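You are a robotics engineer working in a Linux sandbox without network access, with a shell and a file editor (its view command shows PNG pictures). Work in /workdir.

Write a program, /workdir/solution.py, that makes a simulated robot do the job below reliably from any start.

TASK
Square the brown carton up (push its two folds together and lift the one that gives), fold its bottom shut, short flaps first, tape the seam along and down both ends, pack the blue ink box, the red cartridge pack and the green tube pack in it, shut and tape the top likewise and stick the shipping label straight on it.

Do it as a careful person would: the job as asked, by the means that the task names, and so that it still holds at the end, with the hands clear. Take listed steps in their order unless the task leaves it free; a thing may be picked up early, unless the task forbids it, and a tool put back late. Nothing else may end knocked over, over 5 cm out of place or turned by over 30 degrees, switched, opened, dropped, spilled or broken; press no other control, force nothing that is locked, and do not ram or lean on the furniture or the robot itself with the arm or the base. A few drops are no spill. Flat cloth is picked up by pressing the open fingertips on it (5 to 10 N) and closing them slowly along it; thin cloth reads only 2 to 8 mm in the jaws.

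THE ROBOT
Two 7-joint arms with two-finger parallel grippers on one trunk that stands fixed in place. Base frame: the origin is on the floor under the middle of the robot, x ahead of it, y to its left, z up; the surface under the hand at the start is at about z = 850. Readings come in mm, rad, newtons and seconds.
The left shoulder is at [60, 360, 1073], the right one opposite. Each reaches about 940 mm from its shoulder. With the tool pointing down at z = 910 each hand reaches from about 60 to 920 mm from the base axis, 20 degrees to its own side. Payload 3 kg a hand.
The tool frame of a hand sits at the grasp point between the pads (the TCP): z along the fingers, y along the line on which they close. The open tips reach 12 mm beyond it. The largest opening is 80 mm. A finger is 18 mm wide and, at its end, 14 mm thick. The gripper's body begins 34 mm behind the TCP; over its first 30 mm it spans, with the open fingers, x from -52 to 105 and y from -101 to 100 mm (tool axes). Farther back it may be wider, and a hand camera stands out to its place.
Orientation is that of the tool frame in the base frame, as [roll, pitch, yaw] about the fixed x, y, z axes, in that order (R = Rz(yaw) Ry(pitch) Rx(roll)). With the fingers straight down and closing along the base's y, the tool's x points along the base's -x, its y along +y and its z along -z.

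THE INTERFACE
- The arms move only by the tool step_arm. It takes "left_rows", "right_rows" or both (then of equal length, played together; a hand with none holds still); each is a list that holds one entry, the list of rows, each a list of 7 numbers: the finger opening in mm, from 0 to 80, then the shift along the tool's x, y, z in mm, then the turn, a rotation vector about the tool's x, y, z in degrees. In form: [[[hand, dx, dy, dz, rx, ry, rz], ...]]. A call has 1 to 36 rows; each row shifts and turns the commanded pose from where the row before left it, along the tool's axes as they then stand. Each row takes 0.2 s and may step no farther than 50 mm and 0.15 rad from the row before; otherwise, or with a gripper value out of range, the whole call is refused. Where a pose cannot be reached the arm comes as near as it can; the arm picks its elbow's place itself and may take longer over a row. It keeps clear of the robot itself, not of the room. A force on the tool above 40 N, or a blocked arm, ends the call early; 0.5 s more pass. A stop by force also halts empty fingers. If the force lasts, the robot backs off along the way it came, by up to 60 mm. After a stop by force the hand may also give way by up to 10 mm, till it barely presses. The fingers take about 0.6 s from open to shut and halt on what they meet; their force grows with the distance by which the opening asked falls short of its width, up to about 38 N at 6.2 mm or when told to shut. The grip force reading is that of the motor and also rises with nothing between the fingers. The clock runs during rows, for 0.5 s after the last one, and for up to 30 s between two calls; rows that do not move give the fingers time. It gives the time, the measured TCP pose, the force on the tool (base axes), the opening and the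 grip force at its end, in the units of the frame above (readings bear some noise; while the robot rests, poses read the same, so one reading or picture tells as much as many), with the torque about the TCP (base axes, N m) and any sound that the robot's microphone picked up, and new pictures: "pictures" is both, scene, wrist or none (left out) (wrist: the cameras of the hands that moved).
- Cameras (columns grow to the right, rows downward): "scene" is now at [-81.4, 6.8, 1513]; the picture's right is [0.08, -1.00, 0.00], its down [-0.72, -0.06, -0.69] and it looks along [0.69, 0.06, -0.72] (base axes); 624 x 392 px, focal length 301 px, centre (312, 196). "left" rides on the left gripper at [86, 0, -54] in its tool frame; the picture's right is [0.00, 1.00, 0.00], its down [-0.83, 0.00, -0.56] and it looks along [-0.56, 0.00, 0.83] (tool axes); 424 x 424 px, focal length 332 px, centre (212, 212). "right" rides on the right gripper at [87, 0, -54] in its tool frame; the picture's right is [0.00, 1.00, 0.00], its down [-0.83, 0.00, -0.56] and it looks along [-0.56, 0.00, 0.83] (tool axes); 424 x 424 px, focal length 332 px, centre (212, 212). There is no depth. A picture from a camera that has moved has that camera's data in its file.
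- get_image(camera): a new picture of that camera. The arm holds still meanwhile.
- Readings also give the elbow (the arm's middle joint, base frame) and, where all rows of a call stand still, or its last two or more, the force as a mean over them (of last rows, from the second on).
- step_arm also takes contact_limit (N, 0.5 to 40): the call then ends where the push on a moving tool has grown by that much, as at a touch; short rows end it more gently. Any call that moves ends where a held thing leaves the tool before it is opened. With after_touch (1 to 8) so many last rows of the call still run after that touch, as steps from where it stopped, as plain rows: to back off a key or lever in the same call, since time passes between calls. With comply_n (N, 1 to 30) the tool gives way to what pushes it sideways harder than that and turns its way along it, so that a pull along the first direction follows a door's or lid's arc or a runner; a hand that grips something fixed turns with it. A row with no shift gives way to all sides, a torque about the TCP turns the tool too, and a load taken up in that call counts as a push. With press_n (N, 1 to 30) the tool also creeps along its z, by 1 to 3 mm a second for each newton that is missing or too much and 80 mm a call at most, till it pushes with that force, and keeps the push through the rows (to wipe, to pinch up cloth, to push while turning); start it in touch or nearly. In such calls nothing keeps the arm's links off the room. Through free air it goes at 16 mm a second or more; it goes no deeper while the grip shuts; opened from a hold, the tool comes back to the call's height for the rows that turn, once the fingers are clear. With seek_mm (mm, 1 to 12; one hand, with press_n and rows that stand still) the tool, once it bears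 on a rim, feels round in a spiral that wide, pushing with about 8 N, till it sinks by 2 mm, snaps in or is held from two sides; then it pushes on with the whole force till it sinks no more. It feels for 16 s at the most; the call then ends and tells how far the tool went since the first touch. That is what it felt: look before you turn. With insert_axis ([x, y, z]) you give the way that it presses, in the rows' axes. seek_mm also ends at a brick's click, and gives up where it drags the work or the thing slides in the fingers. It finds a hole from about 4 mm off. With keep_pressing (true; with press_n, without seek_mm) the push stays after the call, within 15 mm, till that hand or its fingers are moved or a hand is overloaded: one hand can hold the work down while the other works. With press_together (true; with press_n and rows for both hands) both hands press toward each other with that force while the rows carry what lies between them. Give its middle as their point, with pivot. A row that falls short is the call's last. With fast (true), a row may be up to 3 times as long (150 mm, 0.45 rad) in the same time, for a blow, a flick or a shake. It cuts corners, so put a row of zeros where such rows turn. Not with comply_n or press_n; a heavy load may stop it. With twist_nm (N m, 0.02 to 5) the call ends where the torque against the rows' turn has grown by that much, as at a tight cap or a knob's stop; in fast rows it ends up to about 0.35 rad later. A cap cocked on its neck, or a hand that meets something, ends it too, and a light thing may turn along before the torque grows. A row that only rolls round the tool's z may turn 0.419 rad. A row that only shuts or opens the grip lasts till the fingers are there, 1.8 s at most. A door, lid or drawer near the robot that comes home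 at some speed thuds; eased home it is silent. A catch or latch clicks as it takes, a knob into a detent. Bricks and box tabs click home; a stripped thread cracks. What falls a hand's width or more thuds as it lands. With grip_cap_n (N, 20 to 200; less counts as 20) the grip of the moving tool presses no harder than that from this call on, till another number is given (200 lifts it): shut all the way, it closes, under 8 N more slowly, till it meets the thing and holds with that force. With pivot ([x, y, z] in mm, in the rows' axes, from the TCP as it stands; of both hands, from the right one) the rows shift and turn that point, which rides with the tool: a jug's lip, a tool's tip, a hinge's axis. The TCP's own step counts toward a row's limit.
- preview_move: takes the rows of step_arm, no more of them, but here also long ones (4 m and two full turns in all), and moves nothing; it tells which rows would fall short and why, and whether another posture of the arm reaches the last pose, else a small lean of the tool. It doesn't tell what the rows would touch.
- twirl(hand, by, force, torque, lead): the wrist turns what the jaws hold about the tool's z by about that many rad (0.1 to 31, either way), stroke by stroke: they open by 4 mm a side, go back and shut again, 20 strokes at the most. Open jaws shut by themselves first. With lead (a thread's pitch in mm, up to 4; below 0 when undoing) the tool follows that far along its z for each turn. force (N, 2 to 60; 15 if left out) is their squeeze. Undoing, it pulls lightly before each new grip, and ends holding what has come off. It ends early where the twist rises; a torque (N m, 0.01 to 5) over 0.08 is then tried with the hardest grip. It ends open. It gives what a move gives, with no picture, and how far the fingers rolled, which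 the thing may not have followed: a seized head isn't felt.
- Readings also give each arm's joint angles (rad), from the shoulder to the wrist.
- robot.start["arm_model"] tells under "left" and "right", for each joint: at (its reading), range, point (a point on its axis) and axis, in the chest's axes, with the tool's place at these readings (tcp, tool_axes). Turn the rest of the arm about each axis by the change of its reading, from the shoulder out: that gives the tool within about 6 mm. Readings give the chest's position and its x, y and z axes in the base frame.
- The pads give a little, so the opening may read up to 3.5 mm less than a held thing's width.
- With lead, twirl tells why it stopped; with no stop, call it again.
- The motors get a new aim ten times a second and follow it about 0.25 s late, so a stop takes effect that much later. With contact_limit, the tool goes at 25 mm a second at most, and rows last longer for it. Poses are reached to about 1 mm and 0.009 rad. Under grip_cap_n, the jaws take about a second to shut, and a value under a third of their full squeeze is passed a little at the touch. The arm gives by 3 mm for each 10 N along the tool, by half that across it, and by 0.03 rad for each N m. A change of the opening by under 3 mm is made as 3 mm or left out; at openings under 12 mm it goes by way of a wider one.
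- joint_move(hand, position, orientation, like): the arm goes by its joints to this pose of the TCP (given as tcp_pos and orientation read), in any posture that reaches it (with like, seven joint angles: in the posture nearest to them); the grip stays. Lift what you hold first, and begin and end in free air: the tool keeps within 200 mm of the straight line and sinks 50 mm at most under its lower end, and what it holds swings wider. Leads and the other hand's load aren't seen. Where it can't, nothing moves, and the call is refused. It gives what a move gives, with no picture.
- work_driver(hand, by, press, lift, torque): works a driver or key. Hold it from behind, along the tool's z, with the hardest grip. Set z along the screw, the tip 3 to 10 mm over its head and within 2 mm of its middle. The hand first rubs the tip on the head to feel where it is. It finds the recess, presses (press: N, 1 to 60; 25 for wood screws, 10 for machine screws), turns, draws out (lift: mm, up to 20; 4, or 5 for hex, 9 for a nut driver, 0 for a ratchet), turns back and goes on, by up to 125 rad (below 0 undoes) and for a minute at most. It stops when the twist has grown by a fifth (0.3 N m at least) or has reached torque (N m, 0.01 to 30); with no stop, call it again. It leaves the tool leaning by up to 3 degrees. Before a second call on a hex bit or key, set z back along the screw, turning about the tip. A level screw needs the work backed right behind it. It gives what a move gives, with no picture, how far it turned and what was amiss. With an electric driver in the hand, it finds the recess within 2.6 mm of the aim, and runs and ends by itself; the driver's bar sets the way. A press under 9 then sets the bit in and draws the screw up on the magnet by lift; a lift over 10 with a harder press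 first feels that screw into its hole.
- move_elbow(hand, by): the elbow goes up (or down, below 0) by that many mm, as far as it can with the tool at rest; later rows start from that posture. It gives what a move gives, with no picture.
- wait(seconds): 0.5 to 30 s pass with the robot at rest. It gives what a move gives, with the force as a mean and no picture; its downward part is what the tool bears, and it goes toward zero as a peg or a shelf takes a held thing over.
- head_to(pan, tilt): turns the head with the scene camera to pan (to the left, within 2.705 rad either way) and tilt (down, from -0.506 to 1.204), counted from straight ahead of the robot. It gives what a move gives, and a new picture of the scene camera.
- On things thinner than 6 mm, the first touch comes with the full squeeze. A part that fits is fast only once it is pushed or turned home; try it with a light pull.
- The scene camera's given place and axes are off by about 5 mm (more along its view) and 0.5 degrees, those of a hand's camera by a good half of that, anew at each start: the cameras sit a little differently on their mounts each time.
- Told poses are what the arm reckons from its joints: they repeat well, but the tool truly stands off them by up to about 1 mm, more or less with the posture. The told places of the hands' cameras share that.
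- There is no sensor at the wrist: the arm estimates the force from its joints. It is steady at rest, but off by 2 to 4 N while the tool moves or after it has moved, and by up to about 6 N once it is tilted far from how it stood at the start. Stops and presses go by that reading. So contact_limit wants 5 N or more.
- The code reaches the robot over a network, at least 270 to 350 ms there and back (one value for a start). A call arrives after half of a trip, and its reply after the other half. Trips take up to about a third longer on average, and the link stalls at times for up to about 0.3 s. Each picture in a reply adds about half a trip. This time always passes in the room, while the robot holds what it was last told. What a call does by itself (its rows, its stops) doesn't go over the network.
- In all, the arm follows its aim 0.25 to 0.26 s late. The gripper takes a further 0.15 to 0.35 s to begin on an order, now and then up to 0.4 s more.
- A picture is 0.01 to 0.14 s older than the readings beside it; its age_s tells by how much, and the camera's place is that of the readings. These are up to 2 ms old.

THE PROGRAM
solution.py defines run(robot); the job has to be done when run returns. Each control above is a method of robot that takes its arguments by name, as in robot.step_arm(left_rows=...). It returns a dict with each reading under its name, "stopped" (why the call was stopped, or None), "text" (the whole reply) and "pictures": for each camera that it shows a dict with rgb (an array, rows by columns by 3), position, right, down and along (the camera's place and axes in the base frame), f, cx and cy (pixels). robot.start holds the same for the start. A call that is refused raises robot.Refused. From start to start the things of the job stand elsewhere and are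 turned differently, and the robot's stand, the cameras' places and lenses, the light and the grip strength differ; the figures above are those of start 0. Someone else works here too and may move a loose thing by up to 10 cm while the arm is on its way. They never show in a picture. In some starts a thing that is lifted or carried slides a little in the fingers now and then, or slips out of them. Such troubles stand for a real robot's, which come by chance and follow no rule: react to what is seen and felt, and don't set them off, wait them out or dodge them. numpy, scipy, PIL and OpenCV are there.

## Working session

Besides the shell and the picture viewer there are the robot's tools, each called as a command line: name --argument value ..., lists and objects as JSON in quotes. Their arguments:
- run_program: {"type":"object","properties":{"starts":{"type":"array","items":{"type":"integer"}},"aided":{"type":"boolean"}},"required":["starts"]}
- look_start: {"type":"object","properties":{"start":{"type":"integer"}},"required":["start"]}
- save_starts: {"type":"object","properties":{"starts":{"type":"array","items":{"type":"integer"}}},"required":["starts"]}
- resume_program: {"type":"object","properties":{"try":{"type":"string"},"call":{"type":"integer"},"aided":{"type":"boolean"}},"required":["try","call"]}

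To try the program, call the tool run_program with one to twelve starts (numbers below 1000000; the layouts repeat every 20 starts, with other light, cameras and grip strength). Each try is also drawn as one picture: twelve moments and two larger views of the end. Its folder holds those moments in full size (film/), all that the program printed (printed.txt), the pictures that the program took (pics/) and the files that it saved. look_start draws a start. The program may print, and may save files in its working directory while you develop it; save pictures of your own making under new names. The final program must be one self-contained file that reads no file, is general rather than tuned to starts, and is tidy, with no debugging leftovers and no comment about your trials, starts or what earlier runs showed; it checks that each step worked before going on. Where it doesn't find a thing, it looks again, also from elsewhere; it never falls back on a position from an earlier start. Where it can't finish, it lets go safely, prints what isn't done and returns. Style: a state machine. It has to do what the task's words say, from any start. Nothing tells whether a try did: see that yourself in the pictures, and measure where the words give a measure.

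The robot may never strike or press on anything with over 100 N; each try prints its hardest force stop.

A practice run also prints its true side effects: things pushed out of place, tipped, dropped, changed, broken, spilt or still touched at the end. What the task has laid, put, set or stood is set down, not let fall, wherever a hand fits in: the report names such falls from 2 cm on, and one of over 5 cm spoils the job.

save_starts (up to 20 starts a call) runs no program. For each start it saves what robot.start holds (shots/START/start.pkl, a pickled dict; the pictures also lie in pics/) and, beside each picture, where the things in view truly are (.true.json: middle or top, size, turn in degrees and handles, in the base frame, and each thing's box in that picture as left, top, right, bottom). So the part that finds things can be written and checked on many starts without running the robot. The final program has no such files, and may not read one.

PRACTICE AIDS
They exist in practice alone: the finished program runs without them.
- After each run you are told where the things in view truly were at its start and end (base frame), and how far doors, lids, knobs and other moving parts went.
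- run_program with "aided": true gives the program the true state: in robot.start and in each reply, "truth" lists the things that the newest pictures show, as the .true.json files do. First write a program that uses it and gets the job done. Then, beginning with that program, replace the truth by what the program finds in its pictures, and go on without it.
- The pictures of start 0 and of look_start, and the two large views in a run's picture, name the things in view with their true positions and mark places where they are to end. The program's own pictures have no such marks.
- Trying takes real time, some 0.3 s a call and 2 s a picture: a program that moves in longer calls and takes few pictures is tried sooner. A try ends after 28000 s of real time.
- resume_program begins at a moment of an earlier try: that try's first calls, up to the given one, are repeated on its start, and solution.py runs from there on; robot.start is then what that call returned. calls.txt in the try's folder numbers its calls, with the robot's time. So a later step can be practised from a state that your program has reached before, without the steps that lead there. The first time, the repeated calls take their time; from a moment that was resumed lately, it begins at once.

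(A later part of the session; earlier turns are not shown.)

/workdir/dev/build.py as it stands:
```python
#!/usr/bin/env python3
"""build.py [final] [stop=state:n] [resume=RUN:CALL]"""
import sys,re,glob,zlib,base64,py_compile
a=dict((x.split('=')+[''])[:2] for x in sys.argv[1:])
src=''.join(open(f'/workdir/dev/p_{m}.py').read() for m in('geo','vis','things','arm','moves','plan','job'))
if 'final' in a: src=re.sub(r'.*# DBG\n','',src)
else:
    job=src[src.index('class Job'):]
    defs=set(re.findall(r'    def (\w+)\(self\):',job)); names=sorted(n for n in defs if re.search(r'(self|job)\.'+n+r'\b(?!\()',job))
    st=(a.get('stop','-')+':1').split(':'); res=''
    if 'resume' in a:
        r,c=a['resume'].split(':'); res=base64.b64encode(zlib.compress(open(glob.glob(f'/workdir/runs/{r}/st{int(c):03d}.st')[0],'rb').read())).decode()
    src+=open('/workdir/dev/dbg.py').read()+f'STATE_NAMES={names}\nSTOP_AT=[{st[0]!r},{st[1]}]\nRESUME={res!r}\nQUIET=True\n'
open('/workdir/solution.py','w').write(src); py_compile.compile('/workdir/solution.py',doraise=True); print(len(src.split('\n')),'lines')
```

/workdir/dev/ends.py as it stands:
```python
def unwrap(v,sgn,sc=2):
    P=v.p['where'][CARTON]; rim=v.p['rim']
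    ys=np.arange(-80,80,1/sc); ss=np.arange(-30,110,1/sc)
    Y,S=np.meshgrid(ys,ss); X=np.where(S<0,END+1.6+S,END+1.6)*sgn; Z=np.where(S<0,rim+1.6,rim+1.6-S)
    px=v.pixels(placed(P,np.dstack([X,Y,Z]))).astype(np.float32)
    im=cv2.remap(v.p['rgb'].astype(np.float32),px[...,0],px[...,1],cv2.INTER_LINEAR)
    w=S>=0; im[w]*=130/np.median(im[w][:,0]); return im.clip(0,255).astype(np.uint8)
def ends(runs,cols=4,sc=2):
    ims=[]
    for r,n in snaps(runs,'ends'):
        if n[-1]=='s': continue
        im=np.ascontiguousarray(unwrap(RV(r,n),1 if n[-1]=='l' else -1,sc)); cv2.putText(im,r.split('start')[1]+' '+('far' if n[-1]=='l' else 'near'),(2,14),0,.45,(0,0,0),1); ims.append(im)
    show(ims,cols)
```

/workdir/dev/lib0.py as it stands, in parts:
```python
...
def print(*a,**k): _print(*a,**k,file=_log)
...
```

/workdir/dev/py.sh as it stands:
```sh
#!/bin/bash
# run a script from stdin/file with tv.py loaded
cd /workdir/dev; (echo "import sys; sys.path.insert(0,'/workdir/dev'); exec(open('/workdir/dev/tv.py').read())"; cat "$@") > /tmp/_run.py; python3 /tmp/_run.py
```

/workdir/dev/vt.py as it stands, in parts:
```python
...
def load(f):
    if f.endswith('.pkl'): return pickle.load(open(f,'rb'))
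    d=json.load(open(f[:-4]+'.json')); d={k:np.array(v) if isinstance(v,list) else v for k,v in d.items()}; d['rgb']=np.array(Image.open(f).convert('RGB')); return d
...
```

```bash
cd /workdir && cat dev/p_moves.py dev/p_plan.py; cat dev/dbg.py
```

```text
# --------------------------------------------------------------------------- stances of the hands

# A stance is a pose for each hand, in the frame of the thing that is worked on.

def paths(frame, stances):
    return {hand: [frame @ stance[hand] for stance in stances] for hand in stances[0]}


def from_side(hand, tilt):
    return lean(-90 * SIDE[hand], tilt)


def hands_looking(out, height, tilt, along=0.0):
    return {hand: at(along, SIDE[hand] * out, height) @ from_side(hand, tilt) for hand in HANDS}


ABOVE_GUN = {RIGHT: at(30, 0, 140) @ DOWN}
DEEP_GRIP = at(*GUN_GRIP) @ at(z=3) @ DOWN    # next to the heavy roll
SHALLOW_GRIP = at(-10, 0, 44) @ DOWN


def hands_at_folds(lift=0.0, angle=2.0, roll=0.0, pitch=0.0, left_tilt=4.0, right_tilt=6.0, squeeze=7.0):
    """Fingertips on the two folds of the carton, whose walls stand at that angle to each other."""
    tube = at(z=3.0 + lift + 110 * sin(roll) + 75 * sin(angle - roll)) @ ry(pitch) @ rx(roll)
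    fold = np.array([110 + 75 * cos(angle), -75 * sin(angle)])
    fold -= squeeze * fold / np.linalg.norm(fold)
    return {hand: tube @ at(-27, *SIDE[hand] * fold) @ from_side(hand, tilt) @ BACK_EDGE
            for hand, tilt in zip(HANDS, (left_tilt, right_tilt))}


# The share of the way to the standing place, then the arguments of hands_at_folds.
OPENING_KEYS = np.array([(0, 0, 2, 0, 0, 4, 6, 7), (0, 0, 10, 0, 0, 4, 6, 7), (0, 0, 20, 0, 0, 4, 6, 5),
                         (0, 0, 30, 0, 0, 4, 6, 4)])
STANDING_KEYS = np.array([OPENING_KEYS[-1], (0, 25, 38, 14, 0, 34, 7, 3), (0.3, 105, 55, 27.5, 0, 97, 42, 2),
                          (0.7, 105, 70, 35, 45, 105, 35, 2), (1, 50, 90, 45, 90, 115, 25, 2),
                          (1, 5, 92, 46, 90, 115, 25, 2), (1, -29, 115, 57.5, 90, 117, 22, 2),
                          (1, -41.5, 130, 65, 90, 115, 25, 2), (1, -15.5, 100, 50, 90, 110, 30, 2),
                          (1, 9, 80, 45, 90, 100, 40, 2)])
STOOD_UP = rz(43)    # how the seam then runs


def hands_at_flanks(rim, out, lift=0.0):
    """Open fingertips against the two long walls."""
    height, tilt = (155, 60) if rim == RIM_BOTTOM else (100, 45)
    return {hand: at(0, SIDE[hand] * out, height + lift) @ from_side(hand, tilt) @ BACK_EDGE for hand in HANDS}


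def hands_turning(out, lift, pitch, tilt):
    """Open fingertips against the two long walls of a carton that is being turned over."""
    edge = at(z=9) @ from_side(LEFT, tilt) @ BACK_EDGE if tilt < 90 else at(z=-9) @ from_side(LEFT, tilt) @ FRONT_EDGE
    return {hand: at(z=93 + lift) @ ry(pitch) @ rz(90 - 90 * SIDE[hand]) @ at(y=out) @ edge for hand in HANDS}


# The stances from here on are given from the middle of the carton's upper creases.

def on_flap(crease, radius, angle, outside=HALF_BOARD):
    """How far out and how high a point on a flap lies when the flap leans inward by the angle."""
    return crease - radius * sin(angle) + outside * cos(angle), radius * cos(angle) + outside * sin(angle)


def at_far_flap(out, height, roll=0.0):
    return {LEFT: at(out, 40, height - 4) @ ry(-roll) @ from_side(LEFT, 0) @ at(0, -40, -12)}


def at_near_flap(out, height, across=-40.0):
    return {RIGHT: at(-out, across, height - 4) @ ry(-30) @ from_side(RIGHT, 0) @ at(0, 54, -12)}


def at_long_flap(hand, out, height, along=45.0, tilt=50.0):
    return {hand: at(along, SIDE[hand] * out, height) @ from_side(hand, tilt) @ FRONT_EDGE}


def within_long_flaps(out, height):
    return {**at_long_flap(LEFT, out, height, 0, 15), **at_long_flap(RIGHT, out, height, 0, 15)}


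def outside_long_flaps(out, height):
    return {**at_long_flap(LEFT, out, height, 0), **at_long_flap(RIGHT, out, height, 0)}


def astride_seam(out, height, along=-85.0):
    """The left fingers, 50 mm apart, across the near end of the seam."""
    return {LEFT: at(along, out, height) @ lean(0, 20) @ at(-9, -25, -12)}


def gun_at(along, height, tilt, across=0.0):
    """The pose of the tape gun, nose down, for a place of its roller."""
    return at(along, across, height + HALF_BOARD) @ ry(90 + tilt) @ rx(90) @ at(*-ROLLER)


def in_carton(along, height, roll=0.0):
    return {LEFT: at(along, 13, height - RIM_TOP) @ ry(-roll) @ from_side(LEFT, -23)}


def pinching(slope, yaw, camera_side):
    """The hand on the label's free end, from the line where that end bends up."""
    return ry(slope) @ at(-30) @ rz(yaw) @ ry(90) @ rz(90 * camera_side)


def on_pack(name, place):
    """The left hand's grip on a pack that lies there, the camera toward the left or the robot."""
    x, y, yaw = spot(place)
    easy = bearing((x - 60, y - 360)) - 45
    return on_table(x, y, easy + wrap(yaw - easy, 180)) @ at(-11, 0, PACKS[name][2] - 5) @ lean(0, -23)


# --------------------------------------------------------------------------- room on the table

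def nearness(thing, pose, points, wanted):
    """0 if the points keep the wanted distance from the thing; the nearer they come, the more."""
    local = placed(inv(pose), points)
    total = 0.0
    for x, y, half_x, half_y, radius, top in thing.solids:
        over = np.abs(local[:, :2] - (x, y)) - (half_x, half_y)
        beside = np.hypot(*over.clip(0).T) + np.maximum(*over.T).clip(max=0) - radius
        total += max(0.0, wanted - np.maximum(beside, 3 * (local[:, 2] - top)).min()) ** 2
    return total


class Bench:
    """What is known of the table and of the things on it."""

    def __init__(self):
        self.things = dict(THINGS)
        self.where = {}
        self.table = None

    def crowding(self, points, wanted, but=CARTON):
        return sum(nearness(self.things[name], pose, points, wanted) for name, pose in self.where.items() if name != but)

    def overhang(self, points, wanted):
        return sum(max(0.0, wanted - inside(self.table, point)) ** 2 for point in points)

    def hardship(self, place, stances, load, opening=80.0):
        """How badly a place suits the hands' stances and a load, all given in the place's own frame."""
        poses = [(hand, place @ pose) for stance in stances for hand, pose in stance.items()]
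        points = np.vstack([hand_points(pose, opening) for _, pose in poses] + [placed(place, load)])
        return self.crowding(points, 20) + 0.3 * sum(strain(*pose) ** 2 for pose in poses)


def cheapest(options, bound, extra):
    """The option with the least sum of two costs; the second is reckoned only where it can matter."""
    best, least = None, np.inf
    for option in sorted(options, key=bound):
        if bound(option) >= least:
            break
        total = bound(option) + extra(option)
        if total < least:
            best, least = option, total
    return best


def spots(xs, ys, yaws):
    return [np.array(option, float) for option in itertools.product(xs, ys, yaws)]


def place_for_squaring(bench):
    """Where to slide the flat carton so that both folds can be got at."""
    start = bench.where[CARTON]
    sheet = cloud((-129, 129), (-186, 186), (5, 5))[::2]
    stances = [hands_at_folds(squeeze=-8)]

    def effort(shift):
        x, _, yaw = spot(start) + shift
        return (150 * shift.any() + np.linalg.norm(shift * (1, 1, 3))
                + 0.1 * max(0, abs(x - 550) - 80) ** 2 + max(0, abs(yaw) - 20) ** 2)

    def trouble(shift):
        place = on_table(*spot(start) + shift)
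        swept = np.vstack([placed(blend(start, place, share), sheet) for share in steps(0, 1, 3)])
        return (bench.hardship(place, stances, sheet[:0], 16) + 3 * bench.crowding(swept, 6)
                + bench.overhang(placed(place, [(-50, -186, 0), (-50, 186, 0)]), 15))

    shifts = spots(range(-120, 121, 10), range(-100, 101, 10), range(-48, 49, 4))
    return on_table(*spot(start) + cheapest(shifts, effort, trouble))


def place_for_standing(bench):
    """Where to stand the opened carton on its end, its two folds to the left and right."""
    stances = [hands_at_folds(*key[1:]) for key in STANDING_KEYS[-3:]]
    stances.append({hand: STOOD_UP @ pose for hand, pose in hands_at_flanks(RIM_BOTTOM, 125, 155).items()})
    tube = np.vstack([cloud((-170, 170), (-60, 60), (0, 258)), cloud((-110, 110), (-135, 135), (0, 50))])
    return on_table(*cheapest(
        spots(range(420, 681, 10), range(-160, 81, 10), (-15, 0, 15)),
        lambda s: np.linalg.norm((s - (520, -20, 0)) * (1, 1, 3)),
        lambda s: bench.hardship(on_table(*s), stances, tube, 16) + bench.overhang([s], 130)))


def place_for_taping(bench, rim):
    """Where both arms get round the carton, and the gun gets at both its ends."""
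    now = bench.where[CARTON]
    far, near = (at(z=rim) @ gun_at(*key) @ DEEP_GRIP for key in ((140, -20, 20), (-134, -30, -52)))
    stances = [hands_at_flanks(rim, 92)]
    load = np.vstack([cloud((-END, END), (-FLANK, FLANK), (0, 50)), cloud((200, 215), (-30, 30), (rim - 60, rim + 120))])

    def discomfort(option):
        place = on_table(*option)
        return (0.01 * np.sum(((option - (550, 0, -8)) * (1, 1, 6)) ** 2) + 8 * cramp(RIGHT, place @ near) ** 2
                + 0.3 * (strain(RIGHT, place @ near) + strain(RIGHT, place @ far)) ** 2)

    def trouble(option):
        place = on_table(*option)
        return (bench.hardship(place, stances, load) + 100 * (not close(place, now, 1, 1))
                + bench.overhang(placed(place, block((-END, END), (-FLANK, FLANK), (0,))), 5))

    options = spots(range(420, 681, 10), range(-140, 131, 10), range(-24, 9, 4)) + [spot(now)]
    return on_table(*cheapest(options, discomfort, trouble))


def place_for_packing(bench):
    """Where to set the carton down top up, so that the left hand still gets at each pack."""
    now = spot(bench.where[CARTON])
    grips = np.vstack([hand_points(on_pack(name, bench.where[name])) for name in PACKS])
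    stances = [hands_turning(90, 0, 180, 112)]
    load = cloud((-END, END + 30), (-FLANK, FLANK), (0, 25))

    def trouble(option):
        place = on_table(*option)
        return (nearness(SPREAD_CARTON, place, grips, 20) + bench.hardship(place, stances, load)
                + bench.overhang(placed(place, block((-END, END), (-FLANK, FLANK), (0,))), 5))

    options = spots(range(460, 681, 10), range(-180, 81, 10), range(-30, 31, 5)) + [now]
    return on_table(*cheapest(options, lambda s: 60 * any(s != now) + np.linalg.norm((s - now) * (1, 1, 3)), trouble))


def place_for_gun(bench, home):
    """The place nearest to its own at which the gun's handle can be gripped well down."""
    points = np.vstack([hand_points(DEEP_GRIP, 50), drum(126, 25, 55, (30,)), cloud((-60, 247), (-11, 11), (30, 30)),
                        cloud((180, 247), (-46, 0), (30, 30))])

    def place(shift):
        return home @ GUN_MIDDLE @ at(*shift[:2]) @ rz(shift[2]) @ inv(GUN_MIDDLE)

    def trouble(shift):
        return 5 * bench.crowding(placed(place(shift), points), 8, GUN) + 0.05 * strain(RIGHT, place(shift) @ DEEP_GRIP) ** 2

    shifts = spots(range(-120, 61, 10), range(-60, 61, 10), (-10, 0, 10))
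    return place(cheapest(shifts, lambda s: 40 * s.any() + np.linalg.norm(s * (1, 1, 2)), trouble))


def grip_on_label(arms, label):
    """The yaw, the camera's side and the arm's posture with which the label's end can best be pinched."""
    best, most = None, -np.inf
    for yaw, side, wrist in itertools.product((0, 15, -15, 30, -30, 45, -45), (1, -1), (2.3, 0.0, -2.3)):
        joints, slack = [0.4, 0.1, -0.6, 2.4, wrist, 0.5, -0.7], 0.3
        for x, z in ((-19, 60), (8, 140), (-52, 160)):
            joints, room = arms.posture(RIGHT, label @ at(x, 0, z) @ pinching(40, yaw, side), joints)
            slack = min(slack, room)
        worth = slack - abs(yaw) / 250 + 0.05 * side
        if slack > 0 and worth > most:
            best, most = (yaw, side, joints), worth
    if best is None:
        raise Trouble("the label is out of reach")
    return best




# ======================= DEV ONLY
import pickle, base64, zlib, traceback, time
from PIL import Image
np.set_printoptions(precision=1, suppress=True, linewidth=200)
_log = open('log.txt', 'a', buffering=1)
def log(*a): print(*a, file=_log)
class Spy:
    def __init__(s, r): s.r = r; s.start = r.start; s.Refused = r.Refused; s.n = 0; s.truth = {}; s.last = r.start; s.clock = r.start.get('clock', 0)
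    def __getattr__(s, name):
        def f(**k):
            if name == 'step_arm' and PROBE and not k.pop('_p', 0):
                n = max(len(v[0]) for a, v in k.items() if a.endswith('_rows'))
                for i in range(0, n, PROBE):
                    o = f(**{a: [v[0][i:i+PROBE]] if a.endswith('_rows') else v for a, v in k.items()}, _p=1)
                    p = s.get_image(camera='scene'); log(f'  #{s.n} P{i}/{n}', true_spot(s, CARTON, 0), tstate(p), *(np.round(o[h+'_force']).astype(int) for h in HANDS))
                    if o['stopped'] or 'short by' in o['text']: break
                return o
            o = getattr(s.r, name)(**k); s.n += 1; s.last = o; s.clock = o.get('clock', s.clock)
            for t in o.get('truth') or []: s.truth[t['name']] = t
            for l in o['text'].split('\n'):
                if not l.startswith(('clock','left_','right_','chest','head pan','left joints allow','right joints allow','taken','stopped: None')) and l.strip(): log(f'  #{s.n} T', l[:170])
            if name in('step_arm','joint_move'):
                hs = [h for h in HANDS if h+'_rows' in k or k.get('hand') == h]
                log(f'  #{s.n} m', ' | '.join(f"{h[0]}{np.array(o[h+'_tcp_pos'])} F{np.array(o[h+'_force'])} g{o[h+'_finger_gap']}" for h in hs))
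                log(f'  #{s.n} q', ' | '.join(f"{h[0]}{np.round(o[h+'_joint angles'],2).tolist()}" for h in hs))
            for c, p in (o.get('pictures') or {}).items():
                if name == 'get_image':
                    Image.fromarray(p['rgb']).save(f'c{s.n:03d}{c[0]}.png'); pickle.dump(dict(p, truth=o.get('truth'), tcp={h: JOB.arms.pose(h) for h in HANDS}, where=dict(JOB.bench.where), grip=JOB.grip, rim=JOB.rim), open(f'c{s.n:03d}{c[0]}.pkl', 'wb'))
            return o
        return f
def tstate(o):
    s = ''
    for t in o.get('truth') or []:
        n = t['name']
        if 'now' in t: s += ''.join(w[0] for w in n.split()[2:]) + f"={t['now']:.0f} " if abs(t['now']) > .5 else ''
    return s
def true_spot(spy, name, flat):
    T = spy.truth
    try:
        if name == CARTON:
            b = T['brown carton back wall']; l = T['brown carton left wall']
            if flat:
                d = np.array(l['centre'][:2]) - b['pivot'][:2]; ey = d/np.linalg.norm(d)
                return np.r_[(np.array(l['centre'][:2])-110*ey+b['pivot'][:2]+185*ey+b['centre'][:2]+75*ey)/3, np.degrees(np.arctan2(-d[0], d[1]))]
            r = T['brown carton right wall']; return np.r_[np.add(l['centre'][:2], r['centre'][:2])/2, wrap(bearing(np.subtract(l['centre'], r['centre'])), 180)]
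        if name == GUN: g = T['red tape gun']; return np.r_[g['handles'][0][:2], g['yaw']]
        return np.r_[T[name]['centre'][:2], T[name]['yaw'] + (90 if name == LABEL else 0)]
    except KeyError: return None
def instrument(job, spy):
    def wrapm(name):
        f = getattr(Job, name)
        def g(self, *a, **k):
            top = name in STATE_NAMES
            if top:
                log(f'{name.upper()} #{spy.n} t{spy.clock:.0f}')
                st = {k_: v for k_, v in self.__dict__.items() if k_ not in ('arms', 'cameras', 'bench') and not callable(v)}; st['_retry'] = getattr(self.retry, '__name__', 'look_around')
                pickle.dump((name, spy.n, st, self.arms.aim, self.arms.opening, self.cameras.casts, self.cameras.offsets, {n: tuple(t) for n, t in self.bench.things.items()}, self.bench.where, self.bench.table), open(f'st{spy.n:03d}.st', 'wb'))
                if name == STOP_AT[0]:
                    STOP_AT[1] -= 1
                    if STOP_AT[1] <= 0: raise SystemExit
            try: r = f(self, *a, **k)
            except Trouble as e:
                if top: log('TROUBLE', name, str(e)[:150]); spy.get_image(camera='scene'); log('  S', tstate(spy.last))
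                raise
            if name == 'sight':
                t = true_spot(spy, a[0], self.bench.things[CARTON].solids[0][2] > 120); e = ''
                if t is not None: e = spot(r) - t; e[2] = wrap(e[2], 180)
                log(f'  #{spy.n} sight', a[0], spot(r), 'err', e, 'fit', np.round(np.multiply(self.matches, 100)).astype(int), self.bench.things[a[0]].angle, tstate(spy.last) if a[0] == CARTON else '')
            return r
        g.__name__ = name; g.__doc__ = f.__doc__; setattr(Job, name, g)
    for n in STATE_NAMES + ['sight']: wrapm(n)
    for n in [n for n in globals() if n.startswith('place_for')]:
        def mk(f, n=n):
            def g(*a):
                t = time.time(); r = f(*a); log('  ', n, spot(r), f'{time.time()-t:.1f}s'); return r
            return g
        globals()[n] = mk(globals()[n])
def run(robot):
    global SPY, JOB
    SPY = spy = Spy(robot); JOB = job = Job(spy); instrument(job, spy); first = 'look_around'
    if RESUME:
        first, spy.n, st, job.arms.aim, job.arms.opening, job.cameras.casts, job.cameras.offsets, th, job.bench.where, job.bench.table = pickle.loads(zlib.decompress(base64.b64decode(RESUME)))
        job.__dict__.update(st); job.retry = getattr(job, st.get('_retry', first)); job.bench.things = {n: THINGS[n] if n != CARTON or t[1][0][2] > 120 else rebuilt(t) for n, t in th.items()}
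    try: job.run(getattr(job, first))
    except (SystemExit, Trouble): pass
    except Exception: log(traceback.format_exc()[-700:])
    log(f'END #{spy.n} t{spy.clock:.0f}')
    

def probe(n):
    global PROBE
    PROBE = n
PROBE = 0

def rebuilt(t):
    rim = t[1][0][-1] - FLAP; rim = RIM_BOTTOM if rim > 150 else RIM_TOP
    return SPREAD_CARTON if t[1][0][3] > 100 else carton_thing(rim) if max(p[:, 2].max() for p in t[0][0][1]) > rim + 30 else carton_thing(rim, 90, 90)

def snap(tag, *cams):
    for c in cams: JOB.cameras.look(c); log(f'  #{SPY.n} q snap {tag} {SPY.n}{c[0]}')

def gun_truth():
    p = SPY.get_image(camera='right'); g = {t['name']: t for t in p.get('truth') or []}.get('red tape gun')
    if not g: return None
    h, c = placed(inv(JOB.arms.pose(RIGHT)), [g['handles'][0], g['centre']]); d = c - h
    return np.r_[h[[0, 2]], np.degrees(np.arctan2(d[2], -d[0]))]
```

```bash
cd /workdir && cat dev/lg.sh dev/sum.sh dev/b.sh dev/x.sh; ls runs | tail -12; for s in 40 44 49 56; do echo == $s; grep -v ' q ' runs/055_start$s/log.txt | tail -14 | cut -c1-190; done
```

```text
#!/bin/bash
# lg.sh [run-glob|-] [grep -E pattern]  (default: latest run number, all starts, no move lines)
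cd /workdir/runs; g=$1; if [ -z "$g" -o "$g" = "-" ]; then g="$(ls | sort | tail -1 | cut -c1-3)_*"; fi
for d in $(ls -dv $g); do echo "== $d"; if [ -n "$2" ]; then grep -E "$2" $d/log.txt; else grep -v -E '#[0-9]+ [mq] ' $d/log.txt; fi | sed 's/  */ /g; s/\[ /[/g; s/ \]/]/g; s/\. /  /g; s/  */ /g'; done
#!/bin/bash
# short summary of a sweep
/workdir/dev/lg.sh "${1:--}" 'TROUBLE|AGAIN the seam|^END|MISSED|NOTE|Error|File| T ' | grep -v -E 'heard: (rip|snap|, )+$|stops so far' | cut -c1-${2:-170}
#!/bin/bash
# dev build with N setbacks allowed
cd /workdir; n=$1; shift; dev/build.py "$@"; sed -i "s/self.setbacks <= [0-9]*/self.setbacks <= $n/" solution.py
#!/bin/bash
# x.sh RUN:CALL < code defining exp(self)   -> solution.py that runs exp(job) from that state
cd /workdir; dev/build.py resume=$1 >/dev/null; cat >> solution.py; echo "
Job.run = lambda self, state: exp(self)
def tl(tag='', c='scene'): log('  ', tag, tstate(SPY.get_image(camera=c)), f'#{SPY.n}')" >> solution.py; python3 -m py_compile solution.py
053_start41
053_start42
053_start46
053_start48
053_start56
054_start41
055_start40
055_start41
055_start44
055_start49
055_start50
055_start56
== 40
  #88 m r[ 765.3 -199.  1034.5] F[-0.7 -0.2 -3.7] g22.0
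TROUBLE take_gun a pose is out of reach
  S rbf=90 rw=88 bbf=90 fbf=90 bw=92 lbf=90 lw=88 
AGAIN a pose is out of reach
RECOVER #89 t248
  #90 T right hand out of reach, approached as far as the arm can: row 1 (row 1: the arm is stretched; short by 12.0 mm and 0.0 rad)
  #90 m r[ 765.9 -199.6 1035.9] F[-1.1 -0.5 -4.1] g22.0
TROUBLE recover a pose is out of reach
  S rbf=90 rw=88 bbf=90 fbf=90 bw=92 lbf=90 lw=88 
AGAIN a pose is out of reach
GIVE_UP #91 t250
  #92 T right hand out of reach, approached as far as the arm can: row 1 (row 1: the arm is stretched; short by 11.0 mm and 0.0 rad)
  #92 m r[ 765.  -199.8 1038.3] F[-0.6 -0.8 -3.3] g22.0
END #92 t253
== 44
TROUBLE take_gun the tape gun does not show clearly
  S fbf=51 bbf=52 bw=90 rbf=87 
AGAIN the tape gun does not show clearly
RECOVER #96 t237
INSPECT_SEAM #98 t241
  #99 m l[ 585.3  209.3 1205.8] F[-0.7  1.7 -1.4] g79.6 | r[ 535.9 -188.4 1206.3] F[ 1.6  0.2 -0.3] g80.1
  #101 sight carton [554.1  13.7  -7.1] err [1.1 1.7 0.1] fit [97 97] 90 fbf=51 bbf=52 bw=90 lbf=87 rbf=87 lw=90 rw=90 ftf=1 btf=1 
  #103 m l[ 722.3  122.1 1120.2] F[ 0.8  2.2 -1.2] g79.6 | r[ 387.1  -95.3 1121.6] F[1.  0.7 0.6] g80.1
  #107 m l[ 578.9  212.  1205.9] F[-0.1  0.8 -0.6] g79.6 | r[ 530.2 -185.8 1206.2] F[ 0.2  0.6 -0.6] g80.1
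AGAIN the seam is not taped
GIVE_UP #107 t258
  #108 m l[ 419.7  429.9 1200.2] F[-1.7  0.5 -1.4] g79.6
  #109 m r[ 419.3 -430.1 1200.3] F[ 1.3  0.9 -0.1] g80.1
END #109 t263
== 49
  #166 m l[ 703.1  191.8 1149.7] F[-0.1 -1.1  0.4] g77.0
  #167 m l[ 419.4  430.1 1199.9] F[ 0.9 -2.9  0.7] g77.0
TAKE_PACK #169 t393
  #170 m l[758.7 181.  974.3] F[-0.8 -1.7  0. ] g80.0
  #171 sight red cartridge pack [789.8 169.5 159.4] err [-3.2  0.5  0.4] fit [78] 0.0 
  #172 T left hand out of reach, approached as far as the arm can: row 1 (row 1: the arm is stretched; short by 5.0 mm and 0.017 rad)
  #172 m l[768.3 178.4 945.4] F[ 0.5 -0.5  1.8] g77.0
TROUBLE take_pack a pose is out of reach
  S ftf=-34 rw=90 btf=-35 bw=90 lw=90 ltf=-2 
AGAIN a pose is out of reach
GIVE_UP #173 t401
  #174 m l[ 705.4  196.3 1150.8] F[ 0.2 -2.   0.9] g77.0
  #175 m l[ 420.1  430.1 1200.3] F[ 0.8 -1.5  0.4] g77.0
END #175 t407
== 56
  #319 m l[ 501.9  280.6 1150.1] F[-0.6 -0.1  0. ] g80.1 | r[ 401.9   44.7 1128.1] F[ 1.5 -0.9 -1.8] g16.4
TROUBLE stick_label a pose is out of reach
  S ltf=90 btf=90 ftf=90 lw=88 rtf=90 bw=92 fbf=90 rw=88 
AGAIN a pose is out of reach
RECOVER #320 t755
  #321 T right hand out of reach, approached as far as the arm can: row 1 (row 1: joint 5, 6 at its end (1 is at the shoulder); short by 18.0 mm and 0.0 rad)
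  #321 m r[ 402.2   43.7 1133.1] F[ 1.5 -0.9 -3.6] g16.4
TROUBLE recover a pose is out of reach
  S ltf=90 btf=90 ftf=90 lw=88 rtf=90 bw=92 fbf=90 rw=88 
AGAIN a pose is out of reach
GIVE_UP #322 t757
  #323 T right hand out of reach, approached as far as the arm can: row 1 (row 1: joint 5, 6 at its end (1 is at the shoulder); short by 10.0 mm and 0.017 rad)
  #323 m r[ 402.4   42.9 1139.4] F[ 1.3 -1.5 -3.5] g16.4
END #323 t759
```

```bash
cd /workdir && cat dev/tv.py | head -80; cat dev/plans.py; cat dev/lay.py | head -40
```

```text
import time,pickle,glob,os
from lay import L,things
for f in('p_geo','p_vis','p_things'):
    if os.path.exists(f'/workdir/dev/{f}.py'): exec(open(f'/workdir/dev/{f}.py').read())
from vt import load,show
np.set_printoptions(precision=1,suppress=True,linewidth=170)
def draw(p,shape,pose,sc=1,col=(255,255,0)):
    v=View(p); im=cv2.resize((255*(p['rgb']/255.)**.7).astype(np.uint8),None,fx=sc,fy=sc,interpolation=cv2.INTER_CUBIC)
    for _,parts in shape:
        for part in parts: cv2.polylines(im,[cv2.convexHull(np.round(((v.pixels(placed(pose,part))+.5)*sc-.5)*16).astype(np.int32))],True,col,1,cv2.LINE_AA,4)
    return im
def classes(v):
    o=np.zeros(v.light.shape+(3,),np.uint8)
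    for k,c in dict(table=(0,90,60),card=(180,130,80),tape=(255,160,0),gun=(255,60,0),red=(200,0,120),green=(0,255,0),blue=(0,80,255),white=(255,255,255)).items(): o[v.masks[k]]=c
    return o
def err(pose,true,period=360):
    e=spot(inv(on_table(*true))@pose); e[2]=wrap(e[2],period); return e
def stat(n,E):
    E=np.array(E); print(f'{n:14s} n={len(E)} mean',E.mean(0),'sd',E.std(0),'max',np.abs(E[:,:3]).max(0),'min',np.round(E[:,3:].min(0),2))
CAMP=np.array([86.5,0,-54.]); CAMR=np.column_stack([[0,1,0],[-.826,0,-.5635],[-.5635,0,.826]])
def tool(p):
    A=np.column_stack([p['right'],p['down'],p['along']]); R=Rotation.from_matrix(A@CAMR.T).as_matrix(); T=np.eye(4); T[:3,:3]=R; T[:3,3]=p['position']-R@CAMP; return T
_C={}
def V(k,n,cal=True):
    cam='s' if n=='scene' else 'l' if n in('flatl','blue','red','green','parkl') else 'r'
    if (k,cam) not in _C:
        ns=dict(s=['scene'],l=['parkl','flatl','blue'],r=['parkr','flatr','gun'])[cam]; vs=[View(load(L[k]['dir']+f'/{m}.pkl')) for m in ns]
        _C[k,cam]=(vs[0].cast(),np.zeros(3) if cam=='s' else np.median([o for o in(v.offset() for v in vs) if o is not None],axis=0))
    return View(load(L[k]['dir']+f'/{n}.pkl'),_C[k,cam][0],_C[k,cam][1]*cal)
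KS=[k for k in L if os.path.exists(L[k]['dir']+'/flatl.pkl')]
def RV(run,name):
    """calibrated view of a run's picture"""
    d=glob.glob(f'/workdir/runs/{run}')[0]; st=pickle.load(open(sorted(glob.glob(d+'/st*.st'))[-1],'rb')); c=dict(l='left',r='right',s='scene')[name[-1]]
    p=load(f'{d}/c{int(name[:-1]):03d}{name[-1]}.pkl'); v=View(p,np.median(st[5][c] or [(0,0)],axis=0),np.median(st[6][c] or [(0,0,0)],axis=0)); v.p=p; return v
def dv(v,shape=(),pose=None,sc=1,col=(255,255,0)):
    im=cv2.resize((255*(v.p['rgb']/255.)**.8).astype(np.uint8),None,fx=sc,fy=sc,interpolation=cv2.INTER_CUBIC)
    for _,parts in shape:
        for part in parts: cv2.polylines(im,[cv2.convexHull(np.round(((v.pixels(placed(pose,part))+.5)*sc-.5)*16).astype(np.int32))],True,col,1,cv2.LINE_AA,4)
    return im
def snaps(runs,tag,cam=None):
    """[(run, name)] of the pictures with that tag"""
    o=[]
    for d in sorted(sum((glob.glob(f'/workdir/runs/{g}') for g in runs.split()),[])):
        for l in open(d+'/log.txt'):
            w=l.split()
            if w[2:4]==['snap',tag] and (cam is None or w[4][-1]==cam): o.append((d.split('/')[-1],w[4]))
    return o
def TR(v): return {t['name']:t for t in v.p['truth'] or []}
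def gun_truth(p):
    """handle's place in the tool frame and the droop angle"""
    g={t['name']:t for t in p['truth']}.get('red tape gun')
    if not g: return np.full(3,np.nan)
    h,c=placed(inv(p['tcp']['right']),[g['handles'][0],g['centre']]); d=c-h
    return np.r_[h[[0,2]],np.degrees(np.arctan2(d[2],-d[0]))]
exec(open('/workdir/dev/ends.py').read())
for f in('p_arm','p_moves','p_plan'): exec(open(f'/workdir/dev/{f}.py').read())
from multiprocessing import Pool
def one(k):
    l=L[k]; b=Bench(); v=View(load(l['dir']+'/scene.pkl')); v=View(load(l['dir']+'/scene.pkl'),v.cast()); b.table=v.table()
    for n,t in b.things.items():
        p=v.find(t.shape,t.yaws)
        if p is not None: x,y,a=spot(p); b.where[n]=on_table(x,y,wrap(a,180) if n==CARTON else a)
    s=f'{k:2d} {len(b.where)} flat {spot(b.where[CARTON]).round()}'
    def rep(tag,p,rim=None):
        b.where[CARTON]=p; o=f' {tag}{spot(p).round().astype(int)}'
        if rim:
            near=p@at(z=rim)@gun_at(-134,-30,-52)@at(*GUN_GRIP)@DOWN
            load=np.vstack([cloud((-END, END), (-FLANK, FLANK), (0, 50)), cloud((200, 215), (-30, 30), (rim - 60, rim + 120))])
            o+=f'(s{strain(RIGHT,near):.0f} c{cramp(RIGHT,near):.0f} h{b.hardship(p,[hands_at_flanks(rim,92)],load):.0f})'
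        return o
    s+=rep('sq',place_for_squaring(b))+rep('st',place_for_standing(b)@STOOD_UP)+rep('tb',place_for_taping(b,RIM_BOTTOM),RIM_BOTTOM)
    g=b.where[GUN]; q=place_for_gun(b,g); s+=f' gun{spot(inv(g@at(90))@q@at(90)).round().astype(int)} r{np.linalg.norm(to_wrist(RIGHT,q@DEEP_GRIP)):.0f}'
    if all(n in b.where for n in PACKS): s+=rep('pk',place_for_packing(b))
    for n in PACKS: b.where.pop(n,None)
    s+=rep('tt',place_for_taping(b,RIM_TOP),RIM_TOP)
    return ' '.join(s.replace('. ',' ').replace('[ ','[').split())
with Pool(6) as P: print('\n'.join(P.map(one,sorted(L))))
"""True layouts: L[k] = dict(dir, flat=(x,y,yaw), gun=(hx,hy,yaw), label=(x,y,yaw of pinched end->far end), feeder, leaf, blue/red/green)"""
import json,glob,pickle,numpy as np
def things(T):
    o={}
    if 'brown carton back wall' in T and 'brown carton left wall' in T:
        b=T['brown carton back wall']; l=T['brown carton left wall']; d=np.array(l['centre'][:2])-b['pivot'][:2]; a=np.arctan2(-d[0],d[1]); ey=d/np.linalg.norm(d)
        o['flat']=np.r_[(np.array(l['centre'][:2])-110*ey+b['pivot'][:2]+185*ey+b['centre'][:2]+75*ey)/3,np.degrees(a)]
    for k,n,dy in(('label','shipping label',90),('feeder','label feeder',90),('leaf','carton leaflet',90),('blue','blue ink box',0),('red','red cartridge pack',0),('green','green tube pack',0)):
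        if n in T: o[k]=np.r_[T[n]['centre'][:2],T[n]['yaw']+dy]
    if 'red tape gun' in T: g=T['red tape gun']; o['gun']=np.r_[g['handles'][0][:2],g['yaw']]
    return o
L={}
for d in glob.glob('/workdir/runs/03[456]_start*'):
    k=int(d.split('start')[1])%20; T={}
    for f in glob.glob(f'/workdir/shots/{k}/pics/*.true.json'): T.update({t['name']:t for t in json.load(open(f))['things']})
    for f in glob.glob(d+'/*.pkl'): T.update({t['name']:t for t in pickle.load(open(f,'rb'))['truth']})
    L[k]=dict(things(T),dir=d)
L=dict(sorted(L.items()))
```

```bash
cd /workdir && cat > /tmp/a.py <<'E'
for k,l in L.items():
    print(k,' '.join(f"{n[:3]}{np.round(l[n]).astype(int).tolist()}".replace(' ','') for n in('flat','gun','label','leaf','blue','red','green') if n in l))
E
dev/py.sh /tmp/a.py; dev/py.sh /workdir/dev/plans.py
```

```text
0 fla[658,19,41] gun[797,-256,54] lab[925,-390,74] blu[320,234,150] red[424,131,59] gre[477,273,-42]
1 fla[550,-50,0] gun[480,-384,10] lab[575,-490,0] lea[919,-20,0] blu[444,206,-87] red[683,176,10] gre[662,341,179]
2 fla[579,-66,9] gun[571,-371,10] lab[603,-513,0] lea[860,35,20] blu[498,349,-20] red[495,196,104] gre[622,354,90]
3 fla[550,-50,0] gun[480,-384,10] lab[575,-490,0] lea[919,-20,0] blu[702,375,-84] red[567,374,-171] gre[716,210,-144]
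4 fla[621,-18,52] gun[858,-229,68] lab[956,-352,32] blu[341,117,-22] red[451,256,-59] gre[631,236,105]
5 fla[578,-39,13] gun[463,-374,17] lab[588,-520,-26] lea[919,-92,1] blu[512,299,72] red[706,225,116] gre[599,319,-93]
6 fla[548,-87,9] gun[483,-379,-3] lab[609,-518,-1] lea[865,15,4] blu[422,240,-62] red[542,350,86] gre[742,349,116]
7 fla[557,-67,-2] gun[482,-367,0] lab[495,-496,-11] lea[853,-33,1] blu[440,215,-16] red[581,192,-138] gre[712,311,168]
8 fla[568,-107,21] gun[587,-404,-7] lab[559,-632,15] blu[592,147,19] red[510,265,-87] gre[647,235,3]
9 fla[646,-94,36] gun[572,-398,-10] lab[694,-569,-8] blu[533,181,-8] red[793,169,159] gre[787,295,-2]
10 fla[480,-73,10] gun[364,-375,5] lab[568,-522,-25] lea[781,-20,-1] blu[298,229,102] red[496,329,7] gre[588,198,129]
11 fla[458,-61,11] gun[511,-340,11] lab[542,-520,21] lea[908,14,6] blu[464,211,147] red[649,214,161] gre[749,355,177]
12 fla[500,-100,0] gun[430,-434,10] lab[525,-540,0] blu[440,300,-11] red[509,170,177] gre[624,317,-31]
13 fla[650,-50,0] gun[580,-384,10] lab[675,-490,0] lea[1019,-20,0] blu[526,370,14] red[803,310,101] gre[790,178,12]
14 fla[454,-100,-6] gun[433,-442,21] lab[433,-588,-4] lea[840,-8,-4] blu[445,307,39] red[620,259,12] gre[447,171,22]
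15 fla[458,-128,40] gun[455,-425,21] lab[494,-609,-19] lea[816,-165,-1] blu[419,240,-113] red[651,134,63] gre[621,267,6]
16 fla[371,-12,16] gun[373,-346,4] lab[420,-525,-22] lea[779,-44,-5] blu[495,309,-2] red[590,172,165] gre[642,327,53]
17 fla[384,-64,-10] gun[490,-415,4] lab[556,-546,-1] lea[818,-46,0] blu[341,212,-86] red[438,224,-15] gre[584,219,-6]
18 fla[445,-69,-17] gun[498,-377,-13] lab[571,-568,-10] lea[845,-17,-5] blu[388,279,-93] red[558,190,5] gre[664,303,66]
19 fla[479,-58,4] gun[516,-377,21] lab[602,-528,0] lea[874,93,-4] blu[442,360,-8] red[514,188,-4] gre[658,213,89]
0 7 flat [654 24 41.] sq[534 -66 41] st[530 -30 58] tb[570 0 -8](s0 c0 h0) gun[-20 20 0] r752 pk[620 -60 -15] tt[570 10 -8](s0 c0 h0)
1 7 flat [549 -46 0.] sq[489 -66 -16] st[520 -20 43] tb[560 10 -8](s0 c0 h0) gun[-20 30 -10] r449 pk[550 -30 0] tt[570 10 -8](s0 c0 h0)
2 7 flat [578 -64 9.] sq[518 -84 5] st[500 -10 43] tb[560 10 -8](s0 c0 h0) gun[0 20 0] r565 pk[560 -50 0] tt[520 50 -8](s5 c1 h2)
3 7 flat [557 -46 0.] sq[537 -26 0] st[520 -20 43] tb[560 10 -8](s0 c0 h0) gun[-20 30 -10] r458 pk[560 0 -10] tt[560 0 -10](s12 c0 h0)
4 7 flat [624 -17 52.] sq[564 -57 24] st[540 0 43] tb[560 10 -8](s0 c0 h0) gun[-70 60 -10] r755 pk[570 -10 -10] tt[570 -10 -10](s11 c0 h0)
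5 7 flat [576 -42 14.] sq[486 -22 -10] st[520 -20 43] tb[560 10 -8](s0 c0 h0) gun[0 0 0] r463 pk[560 0 -10] tt[560 0 -10](s12 c0 h0)
6 7 flat [553 -81 8.] sq[533 -61 4] st[520 -20 43] tb[560 10 -8](s0 c0 h0) gun[-20 0 0] r465 pk[560 10 -8] tt[540 40 -8](s0 c0 h0)
7 7 flat [573 -70 -1.] sq[523 -80 -9] st[520 -20 43] tb[560 10 -8](s0 c0 h0) gun[ 0 30 -10] r500 pk[550 -50 -10] tt[540 40 -8](s0 c0 h0)
8 7 flat [566 -103 22.] sq[526 -103 22] st[520 -40 43] tb[560 10 -8](s0 c0 h0) gun[0 0 0] r590 pk[530 -70 -15] tt[570 10 -8](s0 c0 h0)
9 7 flat [646 -89 37.] sq[596 -89 9] st[520 -20 43] tb[560 10 -8](s0 c0 h0) gun[0 0 0] r578 pk[560 -60 -5] tt[570 10 -8](s0 c0 h0)
10 7 flat [479 -74 10.] sq[479 -24 -10] st[470 0 43] tb[490 60 -4](s15 c0 h76) gun[0 0 0] r362 pk[470 -30 -15] tt[460 110 0](s4 c1 h34)
11 7 flat [451 -74 11.] sq[461 -64 3] st[520 -20 43] tb[560 10 -8](s0 c0 h0) gun[0 0 0] r500 pk[570 -50 -10] tt[570 10 -8](s0 c0 h0)
12 7 flat [500 -89 -0.] sq[480 -89 -16] st[520 -20 43] tb[560 10 -8](s0 c0 h0) gun[-20 40 -10] r398 pk[560 -60 0] tt[540 40 -8](s0 c0 h0)
13 7 flat [657 -46 -1.] sq[637 -26 -9] st[570 50 28] tb[570 0 -8](s0 c0 h0) gun[-30 40 -10] r549 pk[570 0 -8] tt[570 0 -8](s7 c0 h0)
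14 7 flat [454 -108 -6.] sq[464 -98 -14] st[530 -30 43] tb[550 20 -8](s1 c0 h1) gun[0 0 0] r439 pk[550 -70 10] tt[520 50 -8](s5 c1 h0)
15 7 flat [456 -126 40.] sq[456 -76 -8] st[500 -50 43] tb[520 10 -12](s20 c1 h7) gun[0 0 0] r452 pk[500 -60 -25] tt[520 100 0](s0 c0 h0)
16 7 flat [360 -8 15.] sq[460 32 27] st[470 20 28] tb[480 60 -4](s20 c0 h21) gun[0 0 0] r360 pk[460 -40 -20] tt[460 110 0](s4 c1 h23)
17 7 flat [380 -64 -10.] sq[470 -64 -14] st[520 -20 43] tb[530 40 -8](s0 c0 h3) gun[10 30 0] r494 pk[530 -20 0] tt[500 80 -4](s0 c0 h0)
18 7 flat [453 -75 -17.] sq[453 -75 -17] st[520 -20 43] tb[560 10 -8](s0 c0 h0) gun[0 0 0] r511 pk[550 -50 -10] tt[540 40 -8](s0 c0 h0)
19 7 flat [475 -52 5.] sq[465 -42 5] st[520 -20 43] tb[560 10 -8](s0 c0 h0) gun[0 0 0] r513 pk[560 -50 -5] tt[540 40 -8](s0 c0 h0)
```

```bash
cd /workdir && grep -v ' q ' runs/055_start44/log.txt | grep -A22 '^TAKE_GUN' | cut -c1-150 | head -24; cat > /tmp/a.py <<'E'
import pickle
s=pickle.load(open('/workdir/shots/0/start.pkl','rb'))
m=s['arm_model']['right']
for k in ('at','point','axis','tcp','tool_axes'): print(k,np.round(m[k],2).tolist())
print(np.round(s['arm_model']['left']['range'],2).tolist(),np.round(m['range'],2).tolist())
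E
dev/py.sh /tmp/a.py
```

```text
TAKE_GUN #68 t179
  #69 m r[ 548.3 -209.1 1150.2] F[ 1.5  0.3 -1.8] g80.1
  #70 m r[ 419.5 -430.3 1200.3] F[2.5 0.4 0.9] g80.1
  #71 m r[ 815.7 -207.9  990.8] F[-0.4  0.2  0.1] g80.1
  #73 m l[ 478.2   23.5 1151.7] F[-0.2  0.8 -2.3] g49.5 | r[ 771.9 -215.7 1151.4] F[ 0.4 -0.3 -0.4] g80.1
  #74 m l[ 420.   430.3 1199.5] F[-0.8 -0.7 -2.6] g49.5
  #75 m r[ 419.5 -429.9 1200.3] F[1.6 1.1 0.8] g80.1
  #78 m r[ 815.5 -210.8  988.5] F[ 0.7  2.3 -0.3] g80.1
  #80 m r[ 772.7 -218.8 1148.7] F[-0.2  0.2  0.7] g80.1
  #81 m r[ 420.  -430.2 1200.3] F[ 1.4  0.5 -0.7] g80.1
  #84 m r[ 814.1 -208.7  988.8] F[ 1.1  1.  -0.7] g80.1
  #86 m r[ 771.5 -217.2 1148.8] F[ 0.2  1.2 -0.3] g80.1
  #87 m r[ 420.1 -430.1 1200.7] F[0.8 1.1 0. ] g80.1
  #90 m r[ 813.4 -207.1  988.6] F[ 1.2  0.6 -0.2] g80.1
  #92 m r[ 770.8 -215.8 1147.7] F[ 0.4  0.1 -0.4] g80.1
  #93 m r[ 419.6 -429.8 1200.3] F[ 1.3  1.4 -0.4] g80.1
TROUBLE take_gun the tape gun does not show clearly
  S fbf=51 bbf=52 bw=90 rbf=87 
AGAIN the tape gun does not show clearly
RECOVER #96 t237
INSPECT_SEAM #98 t241
  #99 m l[ 585.3  209.3 1205.8] F[-0.7  1.7 -1.4] g79.6 | r[ 535.9 -188.4 1206.3] F[ 1.6  0.2 -0.3] g80.1
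  #101 sight carton [554.1  13.7  -7.1] err [1.1 1.7 0.1] fit [97 97] 90 fbf=51 bbf=52 bw=90 lbf=87 rbf=87 lw=90 rw=90 ftf=1 btf=1 
at [0.22, 0.21, 0.08, 1.63, -0.02, 1.3, 0.3]
point [[60.0, -360.0, 0.0], [60.0, -360.0, 0.0], [125.3, -345.6, 308.8], [202.4, -322.0, 291.4], [577.7, -208.2, 269.8], [577.7, -208.2, 269.8], [661.9, -182.4, 162.8]]
axis [[0.0, 0.0, 1.0], [-0.22, 0.98, 0.0], [0.21, 0.05, 0.98], [-0.29, 0.96, 0.02], [0.92, 0.28, -0.26], [-0.29, 0.96, -0.0], [0.0, -0.0, -1.0]]
tcp [662.0, -182.6, 62.8]
tool_axes [[-1.0, 0.0, -0.0], [0.0, 1.0, -0.0], [0.0, -0.0, -1.0]]
[[-2.86, 2.86], [-1.73, 1.73], [-2.86, 2.86], [0.1, 3.04], [-2.86, 2.86], [-0.58, 3.12], [-3.65, 2.08]] [[-2.86, 2.86], [-1.73, 1.73], [-2.86, 2.86], [0.1, 3.04], [-2.86, 2.86], [-0.58, 3.12], [-3.65, 2.08]]
```

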